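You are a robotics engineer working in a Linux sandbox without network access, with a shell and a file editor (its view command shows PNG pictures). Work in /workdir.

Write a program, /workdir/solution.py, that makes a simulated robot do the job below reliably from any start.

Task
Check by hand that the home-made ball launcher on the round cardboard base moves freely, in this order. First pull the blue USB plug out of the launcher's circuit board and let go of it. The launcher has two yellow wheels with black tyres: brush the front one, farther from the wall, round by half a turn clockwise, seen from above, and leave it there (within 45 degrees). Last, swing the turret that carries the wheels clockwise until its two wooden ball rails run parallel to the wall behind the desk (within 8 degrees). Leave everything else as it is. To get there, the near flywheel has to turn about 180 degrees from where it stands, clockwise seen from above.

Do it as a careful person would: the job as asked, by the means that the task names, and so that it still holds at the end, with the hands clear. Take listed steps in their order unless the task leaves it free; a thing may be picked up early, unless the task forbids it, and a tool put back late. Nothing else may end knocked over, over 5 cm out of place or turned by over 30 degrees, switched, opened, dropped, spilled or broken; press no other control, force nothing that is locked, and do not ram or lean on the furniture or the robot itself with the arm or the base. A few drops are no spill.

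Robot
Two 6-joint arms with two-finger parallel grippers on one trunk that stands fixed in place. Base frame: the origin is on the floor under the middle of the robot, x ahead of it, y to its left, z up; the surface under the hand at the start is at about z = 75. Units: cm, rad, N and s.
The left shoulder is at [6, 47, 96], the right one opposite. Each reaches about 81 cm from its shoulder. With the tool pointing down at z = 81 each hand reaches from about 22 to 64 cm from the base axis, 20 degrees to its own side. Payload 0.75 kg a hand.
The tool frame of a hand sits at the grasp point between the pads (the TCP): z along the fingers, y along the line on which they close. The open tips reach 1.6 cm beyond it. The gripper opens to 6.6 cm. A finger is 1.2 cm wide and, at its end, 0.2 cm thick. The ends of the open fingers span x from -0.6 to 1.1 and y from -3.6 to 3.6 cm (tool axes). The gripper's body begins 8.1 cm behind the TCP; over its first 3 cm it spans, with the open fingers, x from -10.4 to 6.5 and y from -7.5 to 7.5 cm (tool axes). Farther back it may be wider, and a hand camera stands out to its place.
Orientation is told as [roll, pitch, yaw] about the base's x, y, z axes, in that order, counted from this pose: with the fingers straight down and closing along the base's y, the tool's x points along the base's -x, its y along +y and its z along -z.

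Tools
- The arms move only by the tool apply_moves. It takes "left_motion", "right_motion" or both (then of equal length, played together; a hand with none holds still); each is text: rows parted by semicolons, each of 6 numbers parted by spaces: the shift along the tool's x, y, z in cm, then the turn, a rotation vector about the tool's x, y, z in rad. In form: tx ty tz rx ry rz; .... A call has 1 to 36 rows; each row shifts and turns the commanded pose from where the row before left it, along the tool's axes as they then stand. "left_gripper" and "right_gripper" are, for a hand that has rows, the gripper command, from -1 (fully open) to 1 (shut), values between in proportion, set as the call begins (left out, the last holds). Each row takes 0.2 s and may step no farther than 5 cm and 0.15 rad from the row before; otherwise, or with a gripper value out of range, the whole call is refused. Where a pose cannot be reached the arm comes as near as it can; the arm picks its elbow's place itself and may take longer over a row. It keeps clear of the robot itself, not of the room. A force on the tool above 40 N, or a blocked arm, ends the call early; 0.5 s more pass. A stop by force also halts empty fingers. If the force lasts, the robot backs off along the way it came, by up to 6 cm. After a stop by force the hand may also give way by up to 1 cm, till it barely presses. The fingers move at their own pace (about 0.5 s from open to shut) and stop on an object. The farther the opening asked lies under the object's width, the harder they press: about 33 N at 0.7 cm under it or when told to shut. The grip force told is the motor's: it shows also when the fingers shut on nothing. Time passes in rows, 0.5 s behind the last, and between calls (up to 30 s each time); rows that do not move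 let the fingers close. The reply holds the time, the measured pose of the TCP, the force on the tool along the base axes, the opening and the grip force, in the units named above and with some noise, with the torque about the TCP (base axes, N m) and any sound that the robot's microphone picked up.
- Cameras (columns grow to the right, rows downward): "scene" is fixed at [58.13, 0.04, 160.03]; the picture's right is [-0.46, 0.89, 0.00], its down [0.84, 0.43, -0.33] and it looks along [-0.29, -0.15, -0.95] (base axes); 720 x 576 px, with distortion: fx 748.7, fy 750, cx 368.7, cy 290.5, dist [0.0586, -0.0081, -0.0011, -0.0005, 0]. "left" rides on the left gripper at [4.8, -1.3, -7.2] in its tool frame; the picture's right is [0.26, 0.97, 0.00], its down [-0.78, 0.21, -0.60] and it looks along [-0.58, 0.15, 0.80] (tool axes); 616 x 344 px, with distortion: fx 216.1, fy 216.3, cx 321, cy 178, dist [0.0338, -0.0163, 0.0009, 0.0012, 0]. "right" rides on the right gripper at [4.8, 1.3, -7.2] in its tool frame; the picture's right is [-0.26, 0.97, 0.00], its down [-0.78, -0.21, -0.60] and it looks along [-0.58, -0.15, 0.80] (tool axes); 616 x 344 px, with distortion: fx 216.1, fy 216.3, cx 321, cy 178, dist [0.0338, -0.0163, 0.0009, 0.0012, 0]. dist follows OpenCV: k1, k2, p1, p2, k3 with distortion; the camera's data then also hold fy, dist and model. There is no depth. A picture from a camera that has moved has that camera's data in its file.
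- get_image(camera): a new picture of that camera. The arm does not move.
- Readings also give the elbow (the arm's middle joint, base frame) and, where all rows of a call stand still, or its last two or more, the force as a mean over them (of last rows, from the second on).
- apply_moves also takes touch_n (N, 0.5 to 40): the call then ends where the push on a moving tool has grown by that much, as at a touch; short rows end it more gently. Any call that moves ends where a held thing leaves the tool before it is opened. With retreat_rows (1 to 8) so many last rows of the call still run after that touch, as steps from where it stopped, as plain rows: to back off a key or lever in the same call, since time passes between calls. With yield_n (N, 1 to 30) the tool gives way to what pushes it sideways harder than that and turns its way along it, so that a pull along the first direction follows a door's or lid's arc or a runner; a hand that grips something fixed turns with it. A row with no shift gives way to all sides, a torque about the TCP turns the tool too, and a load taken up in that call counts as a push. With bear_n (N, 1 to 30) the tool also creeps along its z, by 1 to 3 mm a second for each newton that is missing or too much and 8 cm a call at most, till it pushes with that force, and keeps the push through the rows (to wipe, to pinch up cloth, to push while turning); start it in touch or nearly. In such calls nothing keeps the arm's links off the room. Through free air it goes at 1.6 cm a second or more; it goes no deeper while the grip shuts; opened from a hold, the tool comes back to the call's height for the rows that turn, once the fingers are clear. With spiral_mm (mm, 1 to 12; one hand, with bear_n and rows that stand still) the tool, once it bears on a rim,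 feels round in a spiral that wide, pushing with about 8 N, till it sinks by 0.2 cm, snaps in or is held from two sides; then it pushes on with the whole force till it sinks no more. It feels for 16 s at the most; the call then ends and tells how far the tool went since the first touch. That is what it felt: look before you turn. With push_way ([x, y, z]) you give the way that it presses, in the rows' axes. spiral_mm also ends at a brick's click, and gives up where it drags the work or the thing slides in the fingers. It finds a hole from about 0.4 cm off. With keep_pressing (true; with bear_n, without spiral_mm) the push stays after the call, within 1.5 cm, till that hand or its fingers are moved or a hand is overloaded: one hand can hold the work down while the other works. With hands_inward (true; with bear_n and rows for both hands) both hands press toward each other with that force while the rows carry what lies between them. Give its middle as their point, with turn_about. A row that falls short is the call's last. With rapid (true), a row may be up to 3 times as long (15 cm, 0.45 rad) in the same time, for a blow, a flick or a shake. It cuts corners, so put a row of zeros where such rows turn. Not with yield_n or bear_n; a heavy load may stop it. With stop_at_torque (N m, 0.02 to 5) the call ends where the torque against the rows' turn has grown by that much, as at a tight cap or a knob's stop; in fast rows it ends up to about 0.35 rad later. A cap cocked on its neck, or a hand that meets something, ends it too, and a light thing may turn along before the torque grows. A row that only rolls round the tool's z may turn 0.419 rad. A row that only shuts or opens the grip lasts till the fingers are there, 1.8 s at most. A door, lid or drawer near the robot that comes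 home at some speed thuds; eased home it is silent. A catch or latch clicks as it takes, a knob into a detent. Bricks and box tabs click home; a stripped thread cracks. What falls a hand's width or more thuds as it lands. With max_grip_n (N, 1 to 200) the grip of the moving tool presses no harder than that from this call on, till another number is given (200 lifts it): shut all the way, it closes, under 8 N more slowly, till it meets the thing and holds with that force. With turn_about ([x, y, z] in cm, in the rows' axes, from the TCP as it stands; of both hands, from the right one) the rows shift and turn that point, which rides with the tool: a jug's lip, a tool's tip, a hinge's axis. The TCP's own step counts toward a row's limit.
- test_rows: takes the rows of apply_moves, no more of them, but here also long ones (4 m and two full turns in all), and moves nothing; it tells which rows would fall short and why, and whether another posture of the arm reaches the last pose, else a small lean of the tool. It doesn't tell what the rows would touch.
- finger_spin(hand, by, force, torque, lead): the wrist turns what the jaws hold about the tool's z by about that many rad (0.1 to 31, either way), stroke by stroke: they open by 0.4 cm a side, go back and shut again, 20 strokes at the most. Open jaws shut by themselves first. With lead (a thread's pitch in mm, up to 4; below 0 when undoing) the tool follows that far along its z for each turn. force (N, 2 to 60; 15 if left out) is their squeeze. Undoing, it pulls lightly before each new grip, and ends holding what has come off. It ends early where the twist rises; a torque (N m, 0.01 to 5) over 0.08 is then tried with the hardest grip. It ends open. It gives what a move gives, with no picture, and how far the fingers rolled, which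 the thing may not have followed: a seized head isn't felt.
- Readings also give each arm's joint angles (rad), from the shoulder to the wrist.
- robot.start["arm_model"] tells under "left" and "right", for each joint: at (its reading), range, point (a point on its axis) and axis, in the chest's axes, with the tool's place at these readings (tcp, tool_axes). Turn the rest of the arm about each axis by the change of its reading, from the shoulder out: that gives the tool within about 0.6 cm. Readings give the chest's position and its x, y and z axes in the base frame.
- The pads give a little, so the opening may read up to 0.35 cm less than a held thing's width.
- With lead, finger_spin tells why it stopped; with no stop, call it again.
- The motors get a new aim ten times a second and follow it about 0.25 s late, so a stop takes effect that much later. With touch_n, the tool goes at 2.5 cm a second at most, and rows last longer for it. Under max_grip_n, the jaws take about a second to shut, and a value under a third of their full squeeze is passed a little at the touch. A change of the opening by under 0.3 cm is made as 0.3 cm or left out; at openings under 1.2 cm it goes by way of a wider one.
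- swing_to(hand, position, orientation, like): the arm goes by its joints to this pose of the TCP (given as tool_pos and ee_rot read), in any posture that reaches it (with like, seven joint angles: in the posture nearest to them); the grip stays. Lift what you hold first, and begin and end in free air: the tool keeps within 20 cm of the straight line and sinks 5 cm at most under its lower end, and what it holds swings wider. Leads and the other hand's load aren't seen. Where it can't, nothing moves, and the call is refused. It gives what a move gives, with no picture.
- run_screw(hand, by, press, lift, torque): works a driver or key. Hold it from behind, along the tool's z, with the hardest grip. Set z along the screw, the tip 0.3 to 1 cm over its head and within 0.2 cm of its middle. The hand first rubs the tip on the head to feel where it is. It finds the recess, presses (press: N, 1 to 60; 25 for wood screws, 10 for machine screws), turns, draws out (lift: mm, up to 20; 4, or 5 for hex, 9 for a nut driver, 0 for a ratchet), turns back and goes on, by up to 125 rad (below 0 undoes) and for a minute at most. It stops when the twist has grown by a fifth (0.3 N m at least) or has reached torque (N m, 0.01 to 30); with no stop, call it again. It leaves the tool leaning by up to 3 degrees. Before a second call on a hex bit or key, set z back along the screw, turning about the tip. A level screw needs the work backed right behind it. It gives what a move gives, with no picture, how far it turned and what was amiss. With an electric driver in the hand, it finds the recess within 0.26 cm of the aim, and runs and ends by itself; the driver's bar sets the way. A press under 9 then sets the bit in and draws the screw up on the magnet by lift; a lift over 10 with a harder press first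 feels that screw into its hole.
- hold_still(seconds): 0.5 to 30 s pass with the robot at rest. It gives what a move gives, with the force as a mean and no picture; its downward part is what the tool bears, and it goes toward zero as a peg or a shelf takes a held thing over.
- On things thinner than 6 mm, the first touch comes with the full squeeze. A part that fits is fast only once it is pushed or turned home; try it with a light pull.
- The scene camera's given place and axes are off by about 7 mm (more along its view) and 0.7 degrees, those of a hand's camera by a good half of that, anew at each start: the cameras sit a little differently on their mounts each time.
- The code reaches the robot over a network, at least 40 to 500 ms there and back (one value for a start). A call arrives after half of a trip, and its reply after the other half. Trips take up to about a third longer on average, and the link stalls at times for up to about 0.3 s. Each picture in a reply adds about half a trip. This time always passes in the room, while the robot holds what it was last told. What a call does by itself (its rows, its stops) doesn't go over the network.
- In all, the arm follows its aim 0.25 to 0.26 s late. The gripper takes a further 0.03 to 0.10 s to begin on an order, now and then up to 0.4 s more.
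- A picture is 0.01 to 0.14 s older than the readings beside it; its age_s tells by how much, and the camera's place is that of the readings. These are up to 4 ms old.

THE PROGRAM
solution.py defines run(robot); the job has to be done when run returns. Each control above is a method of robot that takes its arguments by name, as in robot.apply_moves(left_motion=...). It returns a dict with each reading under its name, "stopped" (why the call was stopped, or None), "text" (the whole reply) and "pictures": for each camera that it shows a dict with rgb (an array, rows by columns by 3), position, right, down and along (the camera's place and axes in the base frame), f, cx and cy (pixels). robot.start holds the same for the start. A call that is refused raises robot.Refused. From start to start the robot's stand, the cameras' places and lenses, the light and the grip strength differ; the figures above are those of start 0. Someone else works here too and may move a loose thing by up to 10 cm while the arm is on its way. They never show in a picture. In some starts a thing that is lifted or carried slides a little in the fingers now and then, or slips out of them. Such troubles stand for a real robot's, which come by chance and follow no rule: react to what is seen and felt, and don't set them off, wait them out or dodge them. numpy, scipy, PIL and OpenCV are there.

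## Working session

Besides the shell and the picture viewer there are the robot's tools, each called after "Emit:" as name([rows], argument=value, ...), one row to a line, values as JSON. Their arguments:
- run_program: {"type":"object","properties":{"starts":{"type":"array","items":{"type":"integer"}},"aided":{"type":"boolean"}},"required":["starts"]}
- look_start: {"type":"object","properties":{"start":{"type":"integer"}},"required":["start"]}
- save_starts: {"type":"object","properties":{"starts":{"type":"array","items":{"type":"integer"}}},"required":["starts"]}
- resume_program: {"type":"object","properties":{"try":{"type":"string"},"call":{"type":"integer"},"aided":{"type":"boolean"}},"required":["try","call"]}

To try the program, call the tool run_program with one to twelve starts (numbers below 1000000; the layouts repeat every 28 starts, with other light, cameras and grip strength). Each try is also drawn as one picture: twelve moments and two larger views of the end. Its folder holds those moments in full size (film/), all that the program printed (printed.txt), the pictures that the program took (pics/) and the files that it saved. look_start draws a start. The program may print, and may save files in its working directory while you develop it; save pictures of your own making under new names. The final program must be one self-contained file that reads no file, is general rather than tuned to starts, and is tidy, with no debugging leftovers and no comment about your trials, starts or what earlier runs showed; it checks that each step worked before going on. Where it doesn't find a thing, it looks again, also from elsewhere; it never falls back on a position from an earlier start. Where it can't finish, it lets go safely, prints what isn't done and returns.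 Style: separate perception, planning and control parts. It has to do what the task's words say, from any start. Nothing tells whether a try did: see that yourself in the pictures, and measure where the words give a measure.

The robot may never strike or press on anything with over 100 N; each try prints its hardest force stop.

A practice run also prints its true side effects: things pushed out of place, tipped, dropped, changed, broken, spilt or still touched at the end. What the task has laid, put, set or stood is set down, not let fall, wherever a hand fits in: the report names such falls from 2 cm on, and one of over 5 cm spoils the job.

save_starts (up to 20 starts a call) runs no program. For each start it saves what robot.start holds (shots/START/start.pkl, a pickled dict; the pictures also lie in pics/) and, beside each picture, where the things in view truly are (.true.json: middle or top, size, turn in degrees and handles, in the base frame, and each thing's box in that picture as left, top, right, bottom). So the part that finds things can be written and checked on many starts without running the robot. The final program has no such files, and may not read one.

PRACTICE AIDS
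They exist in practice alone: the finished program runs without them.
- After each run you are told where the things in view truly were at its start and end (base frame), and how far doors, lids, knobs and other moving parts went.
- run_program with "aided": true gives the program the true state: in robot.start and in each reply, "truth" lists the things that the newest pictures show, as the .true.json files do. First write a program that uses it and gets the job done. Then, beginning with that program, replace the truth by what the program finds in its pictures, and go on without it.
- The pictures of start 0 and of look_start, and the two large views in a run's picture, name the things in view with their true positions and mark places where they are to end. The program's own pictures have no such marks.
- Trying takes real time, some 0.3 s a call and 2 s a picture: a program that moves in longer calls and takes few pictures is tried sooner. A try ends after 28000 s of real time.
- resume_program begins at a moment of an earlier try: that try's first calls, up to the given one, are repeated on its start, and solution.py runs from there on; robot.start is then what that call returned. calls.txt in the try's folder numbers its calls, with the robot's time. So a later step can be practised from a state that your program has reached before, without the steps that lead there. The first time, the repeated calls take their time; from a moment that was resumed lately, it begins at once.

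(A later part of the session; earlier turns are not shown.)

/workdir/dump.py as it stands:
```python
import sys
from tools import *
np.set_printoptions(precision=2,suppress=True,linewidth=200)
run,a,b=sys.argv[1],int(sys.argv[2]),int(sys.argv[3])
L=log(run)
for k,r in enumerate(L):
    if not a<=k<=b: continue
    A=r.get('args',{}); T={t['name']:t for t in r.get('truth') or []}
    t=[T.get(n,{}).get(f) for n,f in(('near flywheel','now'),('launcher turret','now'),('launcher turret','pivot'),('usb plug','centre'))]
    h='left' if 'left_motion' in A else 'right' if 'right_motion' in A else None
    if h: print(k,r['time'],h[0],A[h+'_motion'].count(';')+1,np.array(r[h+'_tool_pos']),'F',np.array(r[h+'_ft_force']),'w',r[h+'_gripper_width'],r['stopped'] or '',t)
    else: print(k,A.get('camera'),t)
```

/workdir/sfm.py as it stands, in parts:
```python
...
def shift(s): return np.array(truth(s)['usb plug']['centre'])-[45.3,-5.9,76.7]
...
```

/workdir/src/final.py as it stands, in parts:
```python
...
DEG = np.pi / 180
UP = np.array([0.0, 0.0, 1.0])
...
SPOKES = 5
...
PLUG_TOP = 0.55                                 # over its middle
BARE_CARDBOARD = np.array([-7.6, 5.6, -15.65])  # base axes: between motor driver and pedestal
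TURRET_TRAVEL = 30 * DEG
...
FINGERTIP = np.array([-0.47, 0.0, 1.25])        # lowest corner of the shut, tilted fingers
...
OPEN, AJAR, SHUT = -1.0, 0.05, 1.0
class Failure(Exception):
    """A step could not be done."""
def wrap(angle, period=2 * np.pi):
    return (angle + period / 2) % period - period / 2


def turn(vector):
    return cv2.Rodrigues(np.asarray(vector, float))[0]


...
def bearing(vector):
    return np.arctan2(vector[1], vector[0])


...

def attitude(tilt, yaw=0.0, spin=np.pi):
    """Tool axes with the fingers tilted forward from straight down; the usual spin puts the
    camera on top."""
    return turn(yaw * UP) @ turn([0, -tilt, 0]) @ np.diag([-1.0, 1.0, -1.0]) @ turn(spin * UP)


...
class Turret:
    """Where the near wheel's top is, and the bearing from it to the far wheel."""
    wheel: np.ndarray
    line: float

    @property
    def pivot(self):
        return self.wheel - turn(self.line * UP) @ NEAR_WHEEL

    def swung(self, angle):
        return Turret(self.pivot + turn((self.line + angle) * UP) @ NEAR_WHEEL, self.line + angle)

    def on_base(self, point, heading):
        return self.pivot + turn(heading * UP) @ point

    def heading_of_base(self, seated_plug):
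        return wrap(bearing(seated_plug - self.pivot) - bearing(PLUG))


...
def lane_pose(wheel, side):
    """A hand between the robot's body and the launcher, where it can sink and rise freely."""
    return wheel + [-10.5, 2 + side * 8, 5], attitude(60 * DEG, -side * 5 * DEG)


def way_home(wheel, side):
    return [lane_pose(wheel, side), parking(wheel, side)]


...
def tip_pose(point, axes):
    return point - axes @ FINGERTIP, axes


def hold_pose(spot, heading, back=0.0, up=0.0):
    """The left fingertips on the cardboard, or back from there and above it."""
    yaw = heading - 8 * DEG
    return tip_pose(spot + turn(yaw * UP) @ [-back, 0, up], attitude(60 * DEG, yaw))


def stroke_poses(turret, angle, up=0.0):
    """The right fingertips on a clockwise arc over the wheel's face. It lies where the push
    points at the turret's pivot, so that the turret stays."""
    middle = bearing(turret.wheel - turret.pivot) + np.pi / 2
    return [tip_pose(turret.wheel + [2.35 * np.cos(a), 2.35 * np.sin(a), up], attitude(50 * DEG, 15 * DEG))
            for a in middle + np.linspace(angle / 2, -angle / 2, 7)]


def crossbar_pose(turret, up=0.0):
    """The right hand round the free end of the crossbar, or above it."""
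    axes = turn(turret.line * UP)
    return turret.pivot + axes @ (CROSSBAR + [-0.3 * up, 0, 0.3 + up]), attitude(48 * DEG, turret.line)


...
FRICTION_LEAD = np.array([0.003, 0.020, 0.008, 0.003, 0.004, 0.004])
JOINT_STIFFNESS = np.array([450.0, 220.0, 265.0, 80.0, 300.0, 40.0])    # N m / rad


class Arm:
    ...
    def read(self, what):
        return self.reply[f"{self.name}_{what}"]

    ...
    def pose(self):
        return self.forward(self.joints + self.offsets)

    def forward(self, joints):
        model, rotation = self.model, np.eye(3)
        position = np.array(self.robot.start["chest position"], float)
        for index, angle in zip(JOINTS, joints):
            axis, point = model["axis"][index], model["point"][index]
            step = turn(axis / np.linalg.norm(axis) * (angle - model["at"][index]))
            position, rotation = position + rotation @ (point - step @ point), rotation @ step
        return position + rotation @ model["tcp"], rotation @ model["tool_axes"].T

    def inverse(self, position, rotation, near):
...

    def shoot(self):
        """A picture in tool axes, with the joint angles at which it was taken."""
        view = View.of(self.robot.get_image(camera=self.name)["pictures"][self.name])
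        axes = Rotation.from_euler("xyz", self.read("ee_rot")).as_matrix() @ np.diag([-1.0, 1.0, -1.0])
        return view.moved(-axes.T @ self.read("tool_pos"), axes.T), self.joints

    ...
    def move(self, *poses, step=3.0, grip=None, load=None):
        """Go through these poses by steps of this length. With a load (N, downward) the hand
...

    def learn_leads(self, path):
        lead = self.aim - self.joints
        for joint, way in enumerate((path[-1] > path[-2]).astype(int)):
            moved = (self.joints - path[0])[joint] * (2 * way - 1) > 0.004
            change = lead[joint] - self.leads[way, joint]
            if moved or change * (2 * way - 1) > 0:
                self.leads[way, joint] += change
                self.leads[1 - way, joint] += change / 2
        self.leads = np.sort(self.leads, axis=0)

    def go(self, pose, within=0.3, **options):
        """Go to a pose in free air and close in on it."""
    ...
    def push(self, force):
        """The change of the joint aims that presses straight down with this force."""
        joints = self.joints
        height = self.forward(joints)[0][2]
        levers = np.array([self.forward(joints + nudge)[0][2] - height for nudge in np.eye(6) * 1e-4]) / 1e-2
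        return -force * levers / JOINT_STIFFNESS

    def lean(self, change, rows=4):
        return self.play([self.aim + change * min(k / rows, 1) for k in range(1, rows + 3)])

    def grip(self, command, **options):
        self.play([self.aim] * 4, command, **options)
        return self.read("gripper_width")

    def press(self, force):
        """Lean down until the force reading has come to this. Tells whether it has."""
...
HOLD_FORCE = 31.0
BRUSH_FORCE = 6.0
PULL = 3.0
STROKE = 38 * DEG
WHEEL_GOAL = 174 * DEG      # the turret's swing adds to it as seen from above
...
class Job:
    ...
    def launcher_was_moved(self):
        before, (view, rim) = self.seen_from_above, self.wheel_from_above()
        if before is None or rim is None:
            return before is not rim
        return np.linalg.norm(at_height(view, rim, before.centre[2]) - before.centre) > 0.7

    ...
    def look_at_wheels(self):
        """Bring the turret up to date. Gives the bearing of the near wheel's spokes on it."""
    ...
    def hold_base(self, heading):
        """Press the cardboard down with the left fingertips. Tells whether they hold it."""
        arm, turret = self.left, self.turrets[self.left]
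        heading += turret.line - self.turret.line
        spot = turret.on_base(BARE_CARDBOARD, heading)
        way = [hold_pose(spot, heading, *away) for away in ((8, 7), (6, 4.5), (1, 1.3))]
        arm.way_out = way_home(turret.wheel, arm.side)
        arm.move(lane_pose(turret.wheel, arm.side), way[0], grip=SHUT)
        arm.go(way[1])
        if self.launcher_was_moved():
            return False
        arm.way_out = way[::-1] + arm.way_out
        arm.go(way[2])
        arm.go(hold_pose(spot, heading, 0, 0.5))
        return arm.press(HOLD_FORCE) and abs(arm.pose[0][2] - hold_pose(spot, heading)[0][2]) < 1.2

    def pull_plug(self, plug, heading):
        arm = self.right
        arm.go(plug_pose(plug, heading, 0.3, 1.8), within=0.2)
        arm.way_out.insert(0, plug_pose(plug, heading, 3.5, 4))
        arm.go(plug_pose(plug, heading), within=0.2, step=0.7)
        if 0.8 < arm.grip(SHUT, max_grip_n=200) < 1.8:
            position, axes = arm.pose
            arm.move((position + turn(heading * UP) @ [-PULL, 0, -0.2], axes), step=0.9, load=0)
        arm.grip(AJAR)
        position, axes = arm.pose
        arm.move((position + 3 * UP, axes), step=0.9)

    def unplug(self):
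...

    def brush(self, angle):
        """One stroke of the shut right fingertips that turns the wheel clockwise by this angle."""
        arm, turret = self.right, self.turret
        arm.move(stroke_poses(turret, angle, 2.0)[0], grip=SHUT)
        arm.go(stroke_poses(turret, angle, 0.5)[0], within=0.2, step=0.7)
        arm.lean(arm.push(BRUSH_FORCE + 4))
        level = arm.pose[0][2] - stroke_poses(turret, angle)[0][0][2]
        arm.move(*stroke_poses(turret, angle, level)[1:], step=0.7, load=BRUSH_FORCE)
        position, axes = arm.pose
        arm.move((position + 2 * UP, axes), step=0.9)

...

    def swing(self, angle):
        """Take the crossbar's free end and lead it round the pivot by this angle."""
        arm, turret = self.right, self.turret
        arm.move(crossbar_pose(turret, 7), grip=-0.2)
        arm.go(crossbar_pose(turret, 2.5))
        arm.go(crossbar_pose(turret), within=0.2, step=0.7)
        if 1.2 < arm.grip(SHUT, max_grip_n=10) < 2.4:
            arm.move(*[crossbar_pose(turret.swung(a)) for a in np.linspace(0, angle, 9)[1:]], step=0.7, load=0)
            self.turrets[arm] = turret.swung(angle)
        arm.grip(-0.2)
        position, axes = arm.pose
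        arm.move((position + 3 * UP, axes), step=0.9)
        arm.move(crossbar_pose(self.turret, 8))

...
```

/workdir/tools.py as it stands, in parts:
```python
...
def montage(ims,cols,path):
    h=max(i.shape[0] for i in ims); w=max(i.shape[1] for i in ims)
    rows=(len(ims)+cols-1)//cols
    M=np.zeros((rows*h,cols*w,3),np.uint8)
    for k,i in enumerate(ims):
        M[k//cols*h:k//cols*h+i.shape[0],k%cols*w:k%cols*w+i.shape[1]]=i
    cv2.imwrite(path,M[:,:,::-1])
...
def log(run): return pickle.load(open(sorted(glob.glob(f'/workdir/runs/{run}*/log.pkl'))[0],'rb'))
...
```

```bash
cd /workdir && python dump.py 011 0 60 | grep -v ' r [0-9]' | cut -c1-150 | head -24; python - <<'EOF'
from tools import *
L=log('018')
for k in (30,32,33,35,39,55):
    print(k,[(t['centre'],t['corners'][2]) for t in L[k]['truth'] if t['name']=='jumper wire' and t['centre'][1]>4])
print({t['name'] for r in L for t in r.get('truth') or []})
EOF
```

```text
0 None [-0.0, 20.0, [54.6, 2.9, 84.8], [45.3, -5.9, 76.7]]
1 None [-0.0, 20.0, [54.6, 2.9, 84.8], [45.3, -5.9, 76.7]]
2 None [-0.0, 20.0, [54.6, 2.9, 84.8], [45.3, -5.9, 76.7]]
3 None [-0.0, 20.0, [54.6, 2.9, 84.8], [45.3, -5.9, 76.7]]
4 None [-0.0, 20.0, [54.6, 2.9, 84.8], [45.3, -5.9, 76.7]]
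5 None [-0.0, 20.0, [54.6, 2.9, 84.8], [45.3, -5.9, 76.7]]
6 None [0.0, 19.9, [54.6, 2.9, 84.8], [45.4, -5.9, 76.7]]
7 None [0.0, 19.9, [54.6, 2.9, 84.8], [45.4, -5.9, 76.7]]
8 None [0.0, 19.9, [54.6, 2.9, 84.8], [45.4, -5.9, 76.7]]
9 None [0.0, 19.9, [54.6, 2.9, 84.8], [45.4, -5.9, 76.7]]
10 None [0.0, 19.9, [54.6, 2.9, 84.8], [45.4, -5.9, 76.7]]
11 None [0.0, 19.9, [54.6, 2.9, 84.8], [45.4, -5.9, 76.7]]
12 None [0.0, 19.9, [54.6, 2.9, 84.8], [45.4, -5.9, 76.7]]
13 None [0.0, 19.9, [54.6, 2.9, 84.8], [45.4, -5.9, 76.7]]
14 None [0.0, 19.9, [54.6, 2.9, 84.8], [45.4, -5.9, 76.7]]
15 None [0.0, 19.9, [54.6, 2.9, 84.8], [45.4, -5.9, 76.7]]
16 None [0.0, 19.9, [54.6, 2.9, 84.8], [45.4, -5.9, 76.7]]
17 None [0.0, 19.9, [54.6, 2.9, 84.8], [45.4, -5.9, 76.7]]
18 None [0.0, 19.9, [54.7, 2.9, 84.8], [45.4, -5.9, 76.7]]
19 None [0.0, 19.9, [54.7, 2.9, 84.8], [45.4, -5.9, 76.7]]
20 None [0.0, 19.9, [54.6, 2.9, 84.8], [45.4, -5.9, 76.7]]
21 None [0.0, 19.9, [54.6, 2.9, 84.8], [45.4, -5.9, 76.7]]
22 None [0.2, 19.7, [54.5, 2.7, 84.8], [45.0, -6.0, 76.7]]
23 None [0.5, 19.4, [54.5, 2.7, 84.8], [44.9, -6.0, 76.7]]
30 [([42.5, 10.1, 75.9], [37.3, 8.2, 75.5]), ([42.9, 6.5, 76.6], [33.8, 6.0, 74.2]), ([41.8, 12.7, 75.2], [35.7, 10.7, 72.3]), ([37.3, 7.7, 74.6], [34.4, 9.0, 72.7]), ([37.0, 8.6, 74.1], [34.2, 9.1, 72.4])]
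32 [([43.6, 6.1, 76.6], [34.5, 5.4, 74.2]), ([43.2, 9.6, 75.9], [38.0, 7.6, 75.5]), ([42.4, 12.2, 75.4], [36.1, 10.2, 72.7]), ([38.1, 7.3, 74.5], [35.2, 8.7, 72.6]), ([37.7, 8.1, 74.1], [34.9, 8.6, 72.4])]
33 [([43.2, 9.6, 75.9], [38.1, 7.6, 75.5]), ([43.6, 6.0, 76.6], [34.6, 5.4, 74.2]), ([42.4, 12.2, 75.4], [36.1, 10.2, 72.7]), ([38.1, 7.3, 74.5], [35.3, 8.7, 72.6]), ([37.7, 8.1, 74.1], [34.9, 8.6, 72.3])]
35 [([43.9, 5.8, 76.6], [34.8, 5.3, 74.2]), ([43.5, 9.2, 75.9], [38.3, 7.2, 75.5]), ([42.7, 11.9, 75.4], [36.3, 10.0, 72.9]), ([38.4, 6.9, 74.5], [35.5, 8.3, 72.6]), ([38.0, 7.7, 74.1], [35.2, 8.3, 72.3])]
39 [([43.5, 9.2, 75.8], [38.4, 7.1, 75.3]), ([43.9, 5.9, 76.8], [34.6, 5.4, 75.0]), ([42.7, 11.9, 75.4], [36.3, 9.9, 72.9]), ([38.1, 6.8, 75.5], [35.0, 7.4, 73.7]), ([38.1, 7.5, 73.9], [35.3, 8.0, 72.1])]
55 [([43.9, 5.8, 76.8], [34.6, 5.3, 75.1]), ([38.1, 6.7, 75.6], [34.9, 7.3, 73.8]), ([38.0, 7.5, 74.0], [35.2, 7.8, 72.2])]
{'AA battery', 'hot glue stick', 'jumper wire', 'launcher turret', 'far flywheel', 'near flywheel', 'ball launcher', 'usb plug', 'opened glue stick pack', 'sensor lead'}
```

```bash
cd /workdir && python - <<'EOF'
from tools import *
for run,ks in(('011',range(3,12)),('018',range(30,37))):
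    L=log(run)
    for k in ks:
        r=L[k]
        if 'left_tool_pos' in r:
            T={t['name']:t for t in r['truth']}
            print(run,k,r['left_tool_pos'],r['left_ee_rot'],r['left_ft_force'],r['left_wrist_torque'],T['launcher turret']['now'],T['usb plug']['centre'])
ims=[cv2.resize(cv2.imread(f'runs/018_start0/film/{n}.png')[250:576,330:720,::-1],None,fx=2.2,fy=2.2,interpolation=cv2.INTER_CUBIC) for n in('03_59s','04_77s')]
ims=[np.clip(255*(i/255.)**.6,0,255).astype(np.uint8) for i in ims]
montage(ims,2,'v/a.png')
EOF
```

```text
011 3 [33.09, 13.95, 87.44] [0.024, 1.044, 3.037] [-2.0, -0.2, 3.6] [0.01, -0.15, 0.19] 20.0 [45.3, -5.9, 76.7]
011 4 [41.12, 11.53, 80.35] [0.037, 1.049, 3.042] [-5.7, 8.5, 6.8] [0.06, -0.32, 0.23] 20.0 [45.3, -5.9, 76.7]
011 5 [45.99, 10.43, 77.31] [0.017, 1.049, 3.014] [-8.3, 9.2, 7.1] [-0.01, -0.3, 0.33] 20.0 [45.3, -5.9, 76.7]
011 6 [46.26, 10.49, 76.59] [0.007, 1.047, 3.012] [-6.3, 10.1, 8.7] [-0.05, 0.38, -0.3] 19.9 [45.4, -5.9, 76.7]
011 8 [46.35, 10.57, 76.55] [0.0, 1.059, 3.007] [-1.3, 4.8, 17.6] [-0.08, 0.2, -0.34] 19.9 [45.4, -5.9, 76.7]
011 9 [46.36, 10.58, 76.53] [-0.009, 1.059, 2.996] [1.0, -0.1, 27.7] [-0.12, -0.07, -0.18] 19.9 [45.4, -5.9, 76.7]
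011 10 [46.36, 10.6, 76.53] [-0.005, 1.061, 3.001] [3.6, -2.6, 27.5] [-0.16, 0.09, -0.24] 19.9 [45.4, -5.9, 76.7]
011 11 [46.36, 10.62, 76.52] [-0.016, 1.061, 2.988] [1.4, -2.1, 30.9] [-0.11, -0.1, -0.01] 19.9 [45.4, -5.9, 76.7]
018 30 [40.66, 10.59, 80.64] [-0.023, 1.047, 2.998] [-6.8, 9.6, 7.1] [0.05, -0.31, 0.26] 20.0 [45.3, -5.9, 76.7]
018 32 [45.72, 9.35, 78.0] [-0.032, 1.061, 2.988] [-11.8, 13.1, 13.5] [-0.12, 0.32, -0.13] 19.7 [46.2, -6.3, 76.7]
018 33 [45.88, 10.04, 77.31] [-0.042, 1.06, 2.985] [1.6, -3.8, 4.7] [-0.04, 0.26, -0.06] 19.6 [46.3, -6.3, 76.7]
018 34 [45.77, 10.26, 77.04] [-0.026, 1.046, 3.012] [0.6, 0.2, -8.8] [0.13, -0.39, 0.13] 19.6 [46.3, -6.3, 76.7]
018 35 [46.59, 9.46, 77.11] [-0.023, 1.059, 2.997] [-11.8, 11.8, 10.1] [0.06, -0.3, 0.24] 18.9 [46.7, -6.6, 76.7]
018 36 [46.9, 9.72, 76.83] [-0.038, 1.058, 2.992] [-7.4, 9.2, 9.3] [-0.04, 0.08, 0.07] 19.2 [46.7, -6.7, 76.7]
```

```bash
cd /workdir && python - <<'EOF'
s=open('src/final.py').read()
def rep(a,b):
    global s
    assert s.count(a)==1,(s.count(a),a)
    s=s.replace(a,b)
def between(a,b,new):
    global s
    i=s.index(a); j=s.index(b,i); s=s[:i]+new+s[j:]
rep("np.array([-7.6, 5.6, -15.65])  # base axes: between motor driver and pedestal","np.array([-8.6, 7.0, -15.65])  # base axes: left of the motor driver")
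between("def stroke_poses(","def crossbar_pose(",'''def stroke_start(turret, angle):
    """Where a clockwise stroke over the wheel's face begins. Halfway, its push points away from
    the turret's pivot, so that the turret stays."""
    outward = turret.wheel - turret.pivot
    middle = bearing(outward) + np.arccos(-STROKE_RADIUS / np.linalg.norm(outward))
    return turret.wheel + turn((middle + angle / 2) * UP) @ [STROKE_RADIUS, 0, 0]


def stroke_points(turret, start, angle, swing):
    """The path of a point on the wheel as that turns clockwise and the turret swings."""
    return [turret.swung(share * swing).wheel + turn(-share * angle * UP) @ (start - turret.wheel)
            for share in np.arange(1, 7) / 6]


def stroke_attitudes():
    """The steepest first: only the fingers' very ends have grip, their flanks slide."""
    return [attitude(tilt * DEG, 32 * DEG) for tilt in (28, 31, 34, 36, 38, 40)]


''')
rep('''def attitude(tilt, yaw=0.0''','''STROKE_RADIUS = 2.35


def attitude(tilt, yaw=0.0''')
rep('''    def shoot(self):''','''    def reaches(self, pose):
        """Whether the arm gets to this pose with its elbow still well bent."""
        joints = self.inverse(*pose, self.joints)
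        return joints[2] > 0.5 and np.linalg.norm(self.forward(joints + self.offsets)[0] - pose[0]) < 0.05

    def shoot(self):''')
between("        way = [hold_pose(","    def pull_plug(",'''        way = [hold_pose(spot, heading, *away) for away in ((7.5, 7), (5, 4.5), (0.8, 2.2))]
        arm.way_out = way_home(turret.wheel, arm.side)
        arm.move(lane_pose(turret.wheel, arm.side), way[0], grip=SHUT)
        arm.go(way[1])
        if self.launcher_was_moved():
            return False
        arm.way_out = way[::-1] + arm.way_out
        arm.move(way[2], hold_pose(spot, heading, 0, 0.5), step=1.0)
        return arm.press(HOLD_FORCE) and abs(arm.pose[0][2] - hold_pose(spot, heading)[0][2]) < 1.2

''')
between("    def brush(","    def swing(",'''    def brush(self, angle, swing):
        """One stroke of the shut right fingertips, to turn the wheel clockwise by this angle."""
        arm, turret = self.right, self.turret
        start = stroke_start(turret, angle)
        choices = stroke_attitudes()
        axes = next((axes for axes in choices if arm.reaches(tip_pose(start, axes))), choices[-1])
        arm.move(tip_pose(start + 3 * UP, axes), grip=SHUT)
        arm.go(tip_pose(start + 1.8 * UP, axes), within=0.4, step=0.7)
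        arm.move(tip_pose(start + 0.5 * UP, axes), step=0.5)
        arm.lean(arm.push(BRUSH_FORCE + TIP_STIFFNESS * np.clip(arm.tip[2] - start[2], 0, 1)))
        axes = arm.pose[1]
        arm.move(*[tip_pose(point, axes) for point in stroke_points(turret, arm.tip, angle, swing)],
                 step=0.7, load=BRUSH_FORCE)
        arm.shift(2 * UP)

    def turn_wheel(self):
        phase, turned, line = self.look_at_wheels(), 0.0, self.turret.line
        for _ in range(12):
            if abs(WHEEL_GOAL - turned) < 10 * DEG:
                return
            angle = np.clip(WHEEL_GOAL - turned, -STROKE, STROKE)
            self.brush(angle, np.clip(line - self.turret.line, -3 * DEG, 3 * DEG))
            before, phase = phase, self.look_at_wheels()
            turned += 0.7 * angle + wrap(before - phase - 0.7 * angle, 2 * np.pi / SPOKES)
            print("turned", round(turned / DEG))
        raise Failure(f"the wheel has turned by {turned / DEG:.0f} degrees")

''')
rep('''    def forward(self, joints):''','''    @property
    def tip(self):
        position, axes = self.pose
        return position + axes @ FINGERTIP

    def forward(self, joints):''')
rep('''    def learn_leads(self, path):''','''    def shift(self, by):
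        """Go straight on from where the hand is, in touch with something at first."""
        position, axes = self.pose
        return self.move((position + by, axes), step=0.9, load=0)

    def learn_leads(self, path):''')
rep('''            position, axes = arm.pose
            arm.move((position + turn(heading * UP) @ [-PULL, 0, -0.2], axes), step=0.9, load=0)
        arm.grip(AJAR)
        position, axes = arm.pose
        arm.move((position + 3 * UP, axes), step=0.9)
''','''            arm.shift(turn(heading * UP) @ [-PULL, 0, -0.2])
        arm.grip(AJAR)
        arm.shift(3 * UP)
''')
rep('''        position, axes = arm.pose
        arm.move((position + 3 * UP, axes), step=0.9)
        arm.move(crossbar''','''        arm.shift(3 * UP)
        arm.move(crossbar''')
rep('''    # N m / rad
''','''    # N m / rad
TIP_STIFFNESS = 8.0     # N / cm, upward
''')
open('src/final.py','w').write(s)
EOF
cat src/final.py src/dev.py > solution.py && python -c "import solution"
```

```text
(no output)
```

Emit:
run_program(starts=[0], aided=true)

```text
start 0: the program ran to its end; ended at 188 s after 109 calls; force stops 0; side effects: none; picture: runs/021_start0/film.png
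truly, at the start (base frame, cm): usb plug middle [45.3, -5.9, 76.7], turned -90.0 degrees; near flywheel middle [48.1, 0.1, 90.0], turned to -0.0 degrees (shut 0.0, open 360.0); launcher turret middle [49.3, 12.1, 97.4], turned to 20.0 degrees (shut 0.0, open 30.0); jumper wire middle [46.5, -5.7, 83.3]; jumper wire middle [47.0, -6.9, 83.2]; jumper wire middle [47.9, -0.2, 81.0]; jumper wire middle [37.3, 7.7, 74.6]; jumper wire middle [42.9, 6.5, 76.6]; hot glue stick middle [51.8, -23.9, 76.3], turned -16.0 degrees; hot glue stick middle [52.1, -22.7, 76.3], turned -16.0 degrees; jumper wire middle [37.0, 8.6, 74.1]; hot glue stick middle [52.4, -21.5, 76.3], turned -16.0 degrees; far flywheel middle [58.0, 3.6, 90.2], turned to -0.0 degrees (shut 0.0, open 360.0); jumper wire middle [42.5, 10.1, 75.9]; jumper wire middle [49.6, -16.1, 76.2]; jumper wire middle [45.2, -14.2, 75.5]
truly, at the end (base frame, cm): usb plug middle [42.1, -5.5, 76.3], turned -85.0 degrees; near flywheel middle [47.5, 2.0, 90.0], turned to -176.2 degrees (shut 0.0, open 360.0); launcher turret middle [52.2, 13.1, 97.4], turned to 3.4 degrees (shut 0.0, open 30.0); jumper wire middle [45.6, -4.6, 83.3]; jumper wire middle [46.3, -6.1, 82.8]; jumper wire middle [41.8, 12.7, 75.2]; jumper wire middle [37.0, 7.7, 75.2]; jumper wire middle [42.5, 10.0, 75.9]; string of hot glue middle [44.2, 21.3, 75.3], turned -90.0 degrees; jumper wire middle [37.0, 8.7, 74.0]; jumper wire middle [42.8, 6.5, 76.6]; jumper wire middle [44.1, -5.3, 77.5]; jumper wire middle [45.1, -14.2, 75.5]; jumper wire middle [43.3, -5.0, 76.3]; jumper wire middle [49.4, -16.1, 76.2]; jumper wire middle [47.8, -0.2, 81.0]
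truly, parts that move: near flywheel turns from 0 (shut) to 360 (open) degrees: -0 at the start, -176.6 to 0.5 on the way, -176.2 at the end; launcher turret turns from 0 (shut) to 30 (open) degrees: 20 at the start, 3.4 to 22.3 on the way, 3.4 at the end; far flywheel turns from 0 (shut) to 360 (open) degrees: -0 at the start, -0 to 0.6 on the way, 0.5 at the end
13 fit left [-0.12  0.02  0.16] [ 0.01  0.95  0.27 -1.93 -0.7   2.41] [48.57  0.89 89.99] 20.85
23 fit right [-0.18 -0.1   0.68] [-0.01  0.25  0.77 -5.86  0.64  0.22] [48.9  -1.84 90.78] 18.29
23 wall -1.24
28 plug [45.59 -7.85 76.13] [ -3.31  -6.02 -14.65] true [-0.0, 20.0, [54.6, 2.9, 84.8], None, [45.3, -5.9, 76.7]]
35 hold True -2.08 [45.53 10.93 75.59] [0.9, 1.3, 32.4]
39 plug [45.54 -7.7  76.13] [ -3.36  -5.87 -14.65] true [-0.0, 20.0, [54.6, 2.9, 84.8], None, [45.3, -5.9, 76.7]]
42 grip 1.25 [44.83 -7.68 76.53] [-6.3, -8.7, 9.4]
43 HEARD pop
44 grip 3.12 [42.   -7.86 76.33] [6.7, 9.1, -9.5]
49 plug [42.46 -7.29 76.13] [ -6.44  -5.45 -14.65] true [-0.0, 20.0, [54.6, 2.9, 84.8], None, [42.4, -5.4, 76.3]]
54 wheels -40.0 [48.8  -1.88 90.78] off wall 19.24 true [0.0, 20.0, [54.6, 2.9, 84.8], 0.0]
gap [-3.04  0.64  0.  ] pop
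56 wheels -40.25 [48.88 -1.87 90.78] off wall 19.19 true [0.0, 20.0, [54.6, 2.9, 84.8], 0.0]
64 wheels -5.76 [48.95 -1.86 90.78] off wall 19.27 true [-38.2, 20.0, [54.6, 2.9, 84.8], 0.0]
turned 38
72 wheels -44.9 [48.96 -1.98 90.78] off wall 19.71 true [-77.1, 20.7, [54.6, 2.9, 84.8], 0.0]
turned 77
80 wheels -7.93 [49.   -2.13 90.78] off wall 21.16 true [-112.5, 21.9, [54.6, 2.9, 84.8], 0.0]
turned 112
89 wheels -42.24 [48.96 -2.04 90.78] off wall 21.07 true [-145.4, 21.7, [54.6, 2.9, 84.8], 0.0]
turned 146
97 wheels 0.18 [48.85 -1.93 90.78] off wall 20.08 true [-176.6, 20.8, [54.6, 2.9, 84.8], 0.0]
turned 176
to swing -18.08116612556825 [55.38  0.79 90.78]
102 grip 2.03 [ 51.09 -10.28  87.95] [-3.2, -3.8, 3.4]
104 grip 3.98 [47.54 -8.42 87.56] [-7.1, -10.2, 1.9]
108 wheels -0.21 [48.35  0.13 90.78] off wall 2.41 true [-176.2, 3.4, [54.5, 2.8, 84.8], 0.5]
to swing -0.41196571880597765 [55.4   0.75 90.78]
```

View /workdir/runs/021_start0/film.png

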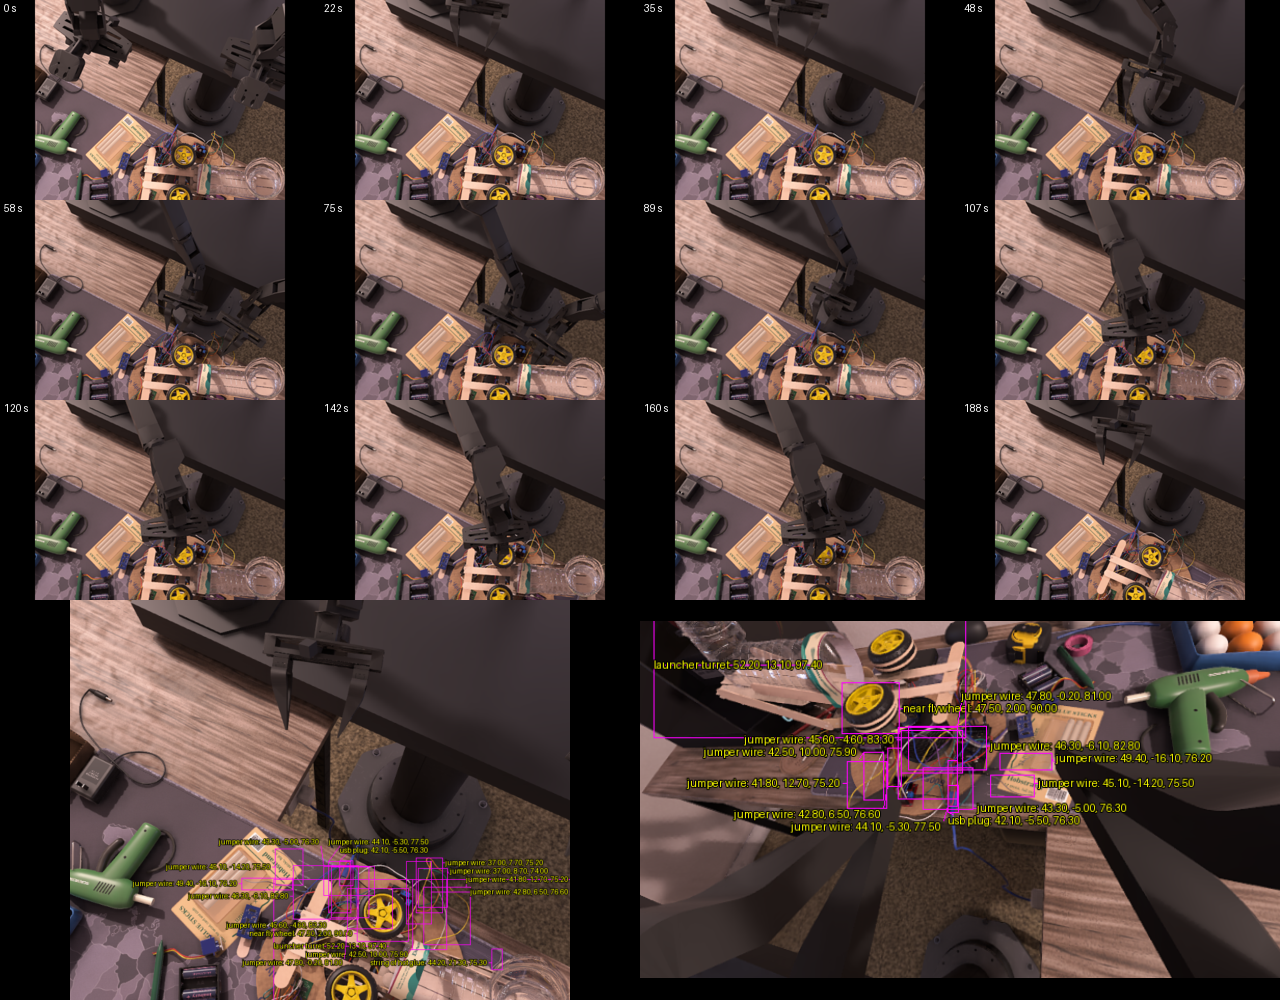

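```bash
cd /workdir && python dump.py 021 40 56 | cut -c1-150;  python dump.py 021 98 109 | cut -c1-150
```

```text
40 71.3 r 5 [43.9  -7.95 77.72] F [ -8.  -12.4   7.8] w 3.08  [-0.0, 20.0, [54.6, 2.9, 84.8], [45.3, -5.9, 76.7]]
41 72.8 r 4 [44.25 -8.06 75.97] F [ -8.7 -13.9   9.7] w 3.08  [-0.0, 20.0, [54.6, 2.9, 84.8], [45.3, -5.9, 76.7]]
42 74.7 r 4 [44.31 -8.04 75.99] F [-6.3 -8.7  9.4] w 1.25  [-0.0, 20.0, [54.6, 2.9, 84.8], [45.4, -5.8, 76.7]]
43 76.3 r 5 [41.55 -8.27 75.71] F [  9.8  13.1 -11.2] w 1.25  [-0.0, 20.0, [54.6, 2.9, 84.8], [42.6, -6.0, 76.4]]
44 78.0 r 4 [41.42 -8.21 75.76] F [ 6.7  9.1 -9.5] w 3.12  [-0.0, 20.0, [54.6, 2.9, 84.8], [42.3, -5.4, 76.4]]
45 79.4 r 4 [41.32 -8.34 78.49] F [  8.3  13.1 -11.3] w 3.12  [-0.0, 20.0, [54.6, 2.9, 84.8], [42.4, -5.4, 76.3]]
46 81.1 r 5 [34.53 -7.78 82.62] F [  5.9  14.4 -10.1] w 3.12  [-0.0, 20.0, [54.6, 2.9, 84.8], [42.4, -5.4, 76.3]]
47 right [-0.0, 20.0, [54.6, 2.9, 84.8], [42.4, -5.4, 76.3]]
48 83.0 r 5 [37.48 -7.56 80.02] F [ -6.6 -12.6   7.1] w 3.12  [-0.0, 20.0, [54.6, 2.9, 84.8], [42.4, -5.4, 76.3]]
49 right [-0.0, 20.0, [54.6, 2.9, 84.8], [42.4, -5.4, 76.3]]
50 85.1 l 6 [44.89 11.41 77.84] F [  6.9  -8.8 -11.8] w 0.0  [0.0, 20.0, [54.6, 2.9, 84.8], [42.4, -5.4, 76.3]]
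51 89.4 l 18 [31.65 19.38 98.51] F [  3.9 -13.   -3.2] w 0.0  [0.0, 20.0, [54.6, 2.9, 84.8], [42.4, -5.4, 76.3]]
52 92.6 r 13 [37.42 -7.96 94.91] F [-1.9  0.9 -9.1] w 3.12  [0.0, 20.0, [54.6, 2.9, 84.8], [42.4, -5.4, 76.3]]
53 94.7 r 7 [44.18 -4.55 96.37] F [ -9.2 -13.4   1.7] w 6.59  [0.0, 20.0, [54.6, 2.9, 84.8], [42.4, -5.4, 76.3]]
54 right [0.0, 20.0, [54.6, 2.9, 84.8], [42.4, -5.4, 76.3]]
55 96.4 r 4 [44.32 -4.82 96.29] F [ 8.6 17.7 -4. ] w 6.59  [0.0, 20.0, [54.6, 2.9, 84.8], [42.4, -5.4, 76.3]]
56 right [0.0, 20.0, [54.6, 2.9, 84.8], [42.4, -5.4, 76.3]]
98 166.8 r 7 [ 48.47 -10.03  95.43] F [ 1.2  2.3 -6.4] w 3.98  [-176.6, 20.8, [54.6, 2.9, 84.8], [42.3, -5.4, 76.3]]
99 168.7 r 6 [49.97 -9.82 91.35] F [-8.1 -7.4  4.4] w 3.98  [-176.6, 20.8, [54.6, 2.9, 84.8], [42.3, -5.4, 76.3]]
100 170.2 r 4 [ 49.87 -10.19  90.43] F [2.5 0.7 5.7] w 3.98  [-176.6, 20.8, [54.6, 2.9, 84.8], [42.3, -5.4, 76.3]]
101 171.8 r 5 [50.51 -9.78 88.11] F [ -9.8 -10.1   3.8] w 3.98  [-176.6, 20.8, [54.6, 2.9, 84.8], [42.3, -5.4, 76.3]]
102 174.7 r 4 [50.83 -9.74 88.23] F [-3.2 -3.8  3.4] w 2.03  [-176.2, 20.4, [54.6, 2.9, 84.8], [42.3, -5.4, 76.3]]
103 177.6 r 11 [47.17 -8.05 87.62] F [ -6.2 -13.7   2.9] w 1.99  [-176.1, 3.4, [54.5, 2.8, 84.8], [42.2, -5.5, 76.3]]
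104 179.2 r 4 [46.8  -7.94 87.22] F [ -7.1 -10.2   1.9] w 3.98  [-176.2, 3.4, [54.5, 2.8, 84.8], [42.1, -5.5, 76.3]]
105 180.9 r 5 [46.78 -7.82 89.8 ] F [-0.6 -2.4 -9.9] w 3.98  [-176.2, 3.4, [54.5, 2.8, 84.8], [42.1, -5.5, 76.3]]
106 182.8 r 6 [44.21 -7.86 94.86] F [ 9.4 12.2 -3.8] w 3.98  [-176.2, 3.4, [54.5, 2.8, 84.8], [42.1, -5.5, 76.3]]
107 184.7 r 6 [43.87 -2.5  96.32] F [2.2 3.3 6.2] w 6.59  [-176.2, 3.4, [54.5, 2.8, 84.8], [42.1, -5.5, 76.3]]
108 right [-176.2, 3.4, [54.5, 2.8, 84.8], [42.1, -5.5, 76.3]]
109 187.8 r 11 [ 30.77 -18.21  98.59] F [ 5.5 13.4 -3.2] w 6.59  [-176.2, 3.4, [54.5, 2.8, 84.8], [42.1, -5.5, 76.3]]
```

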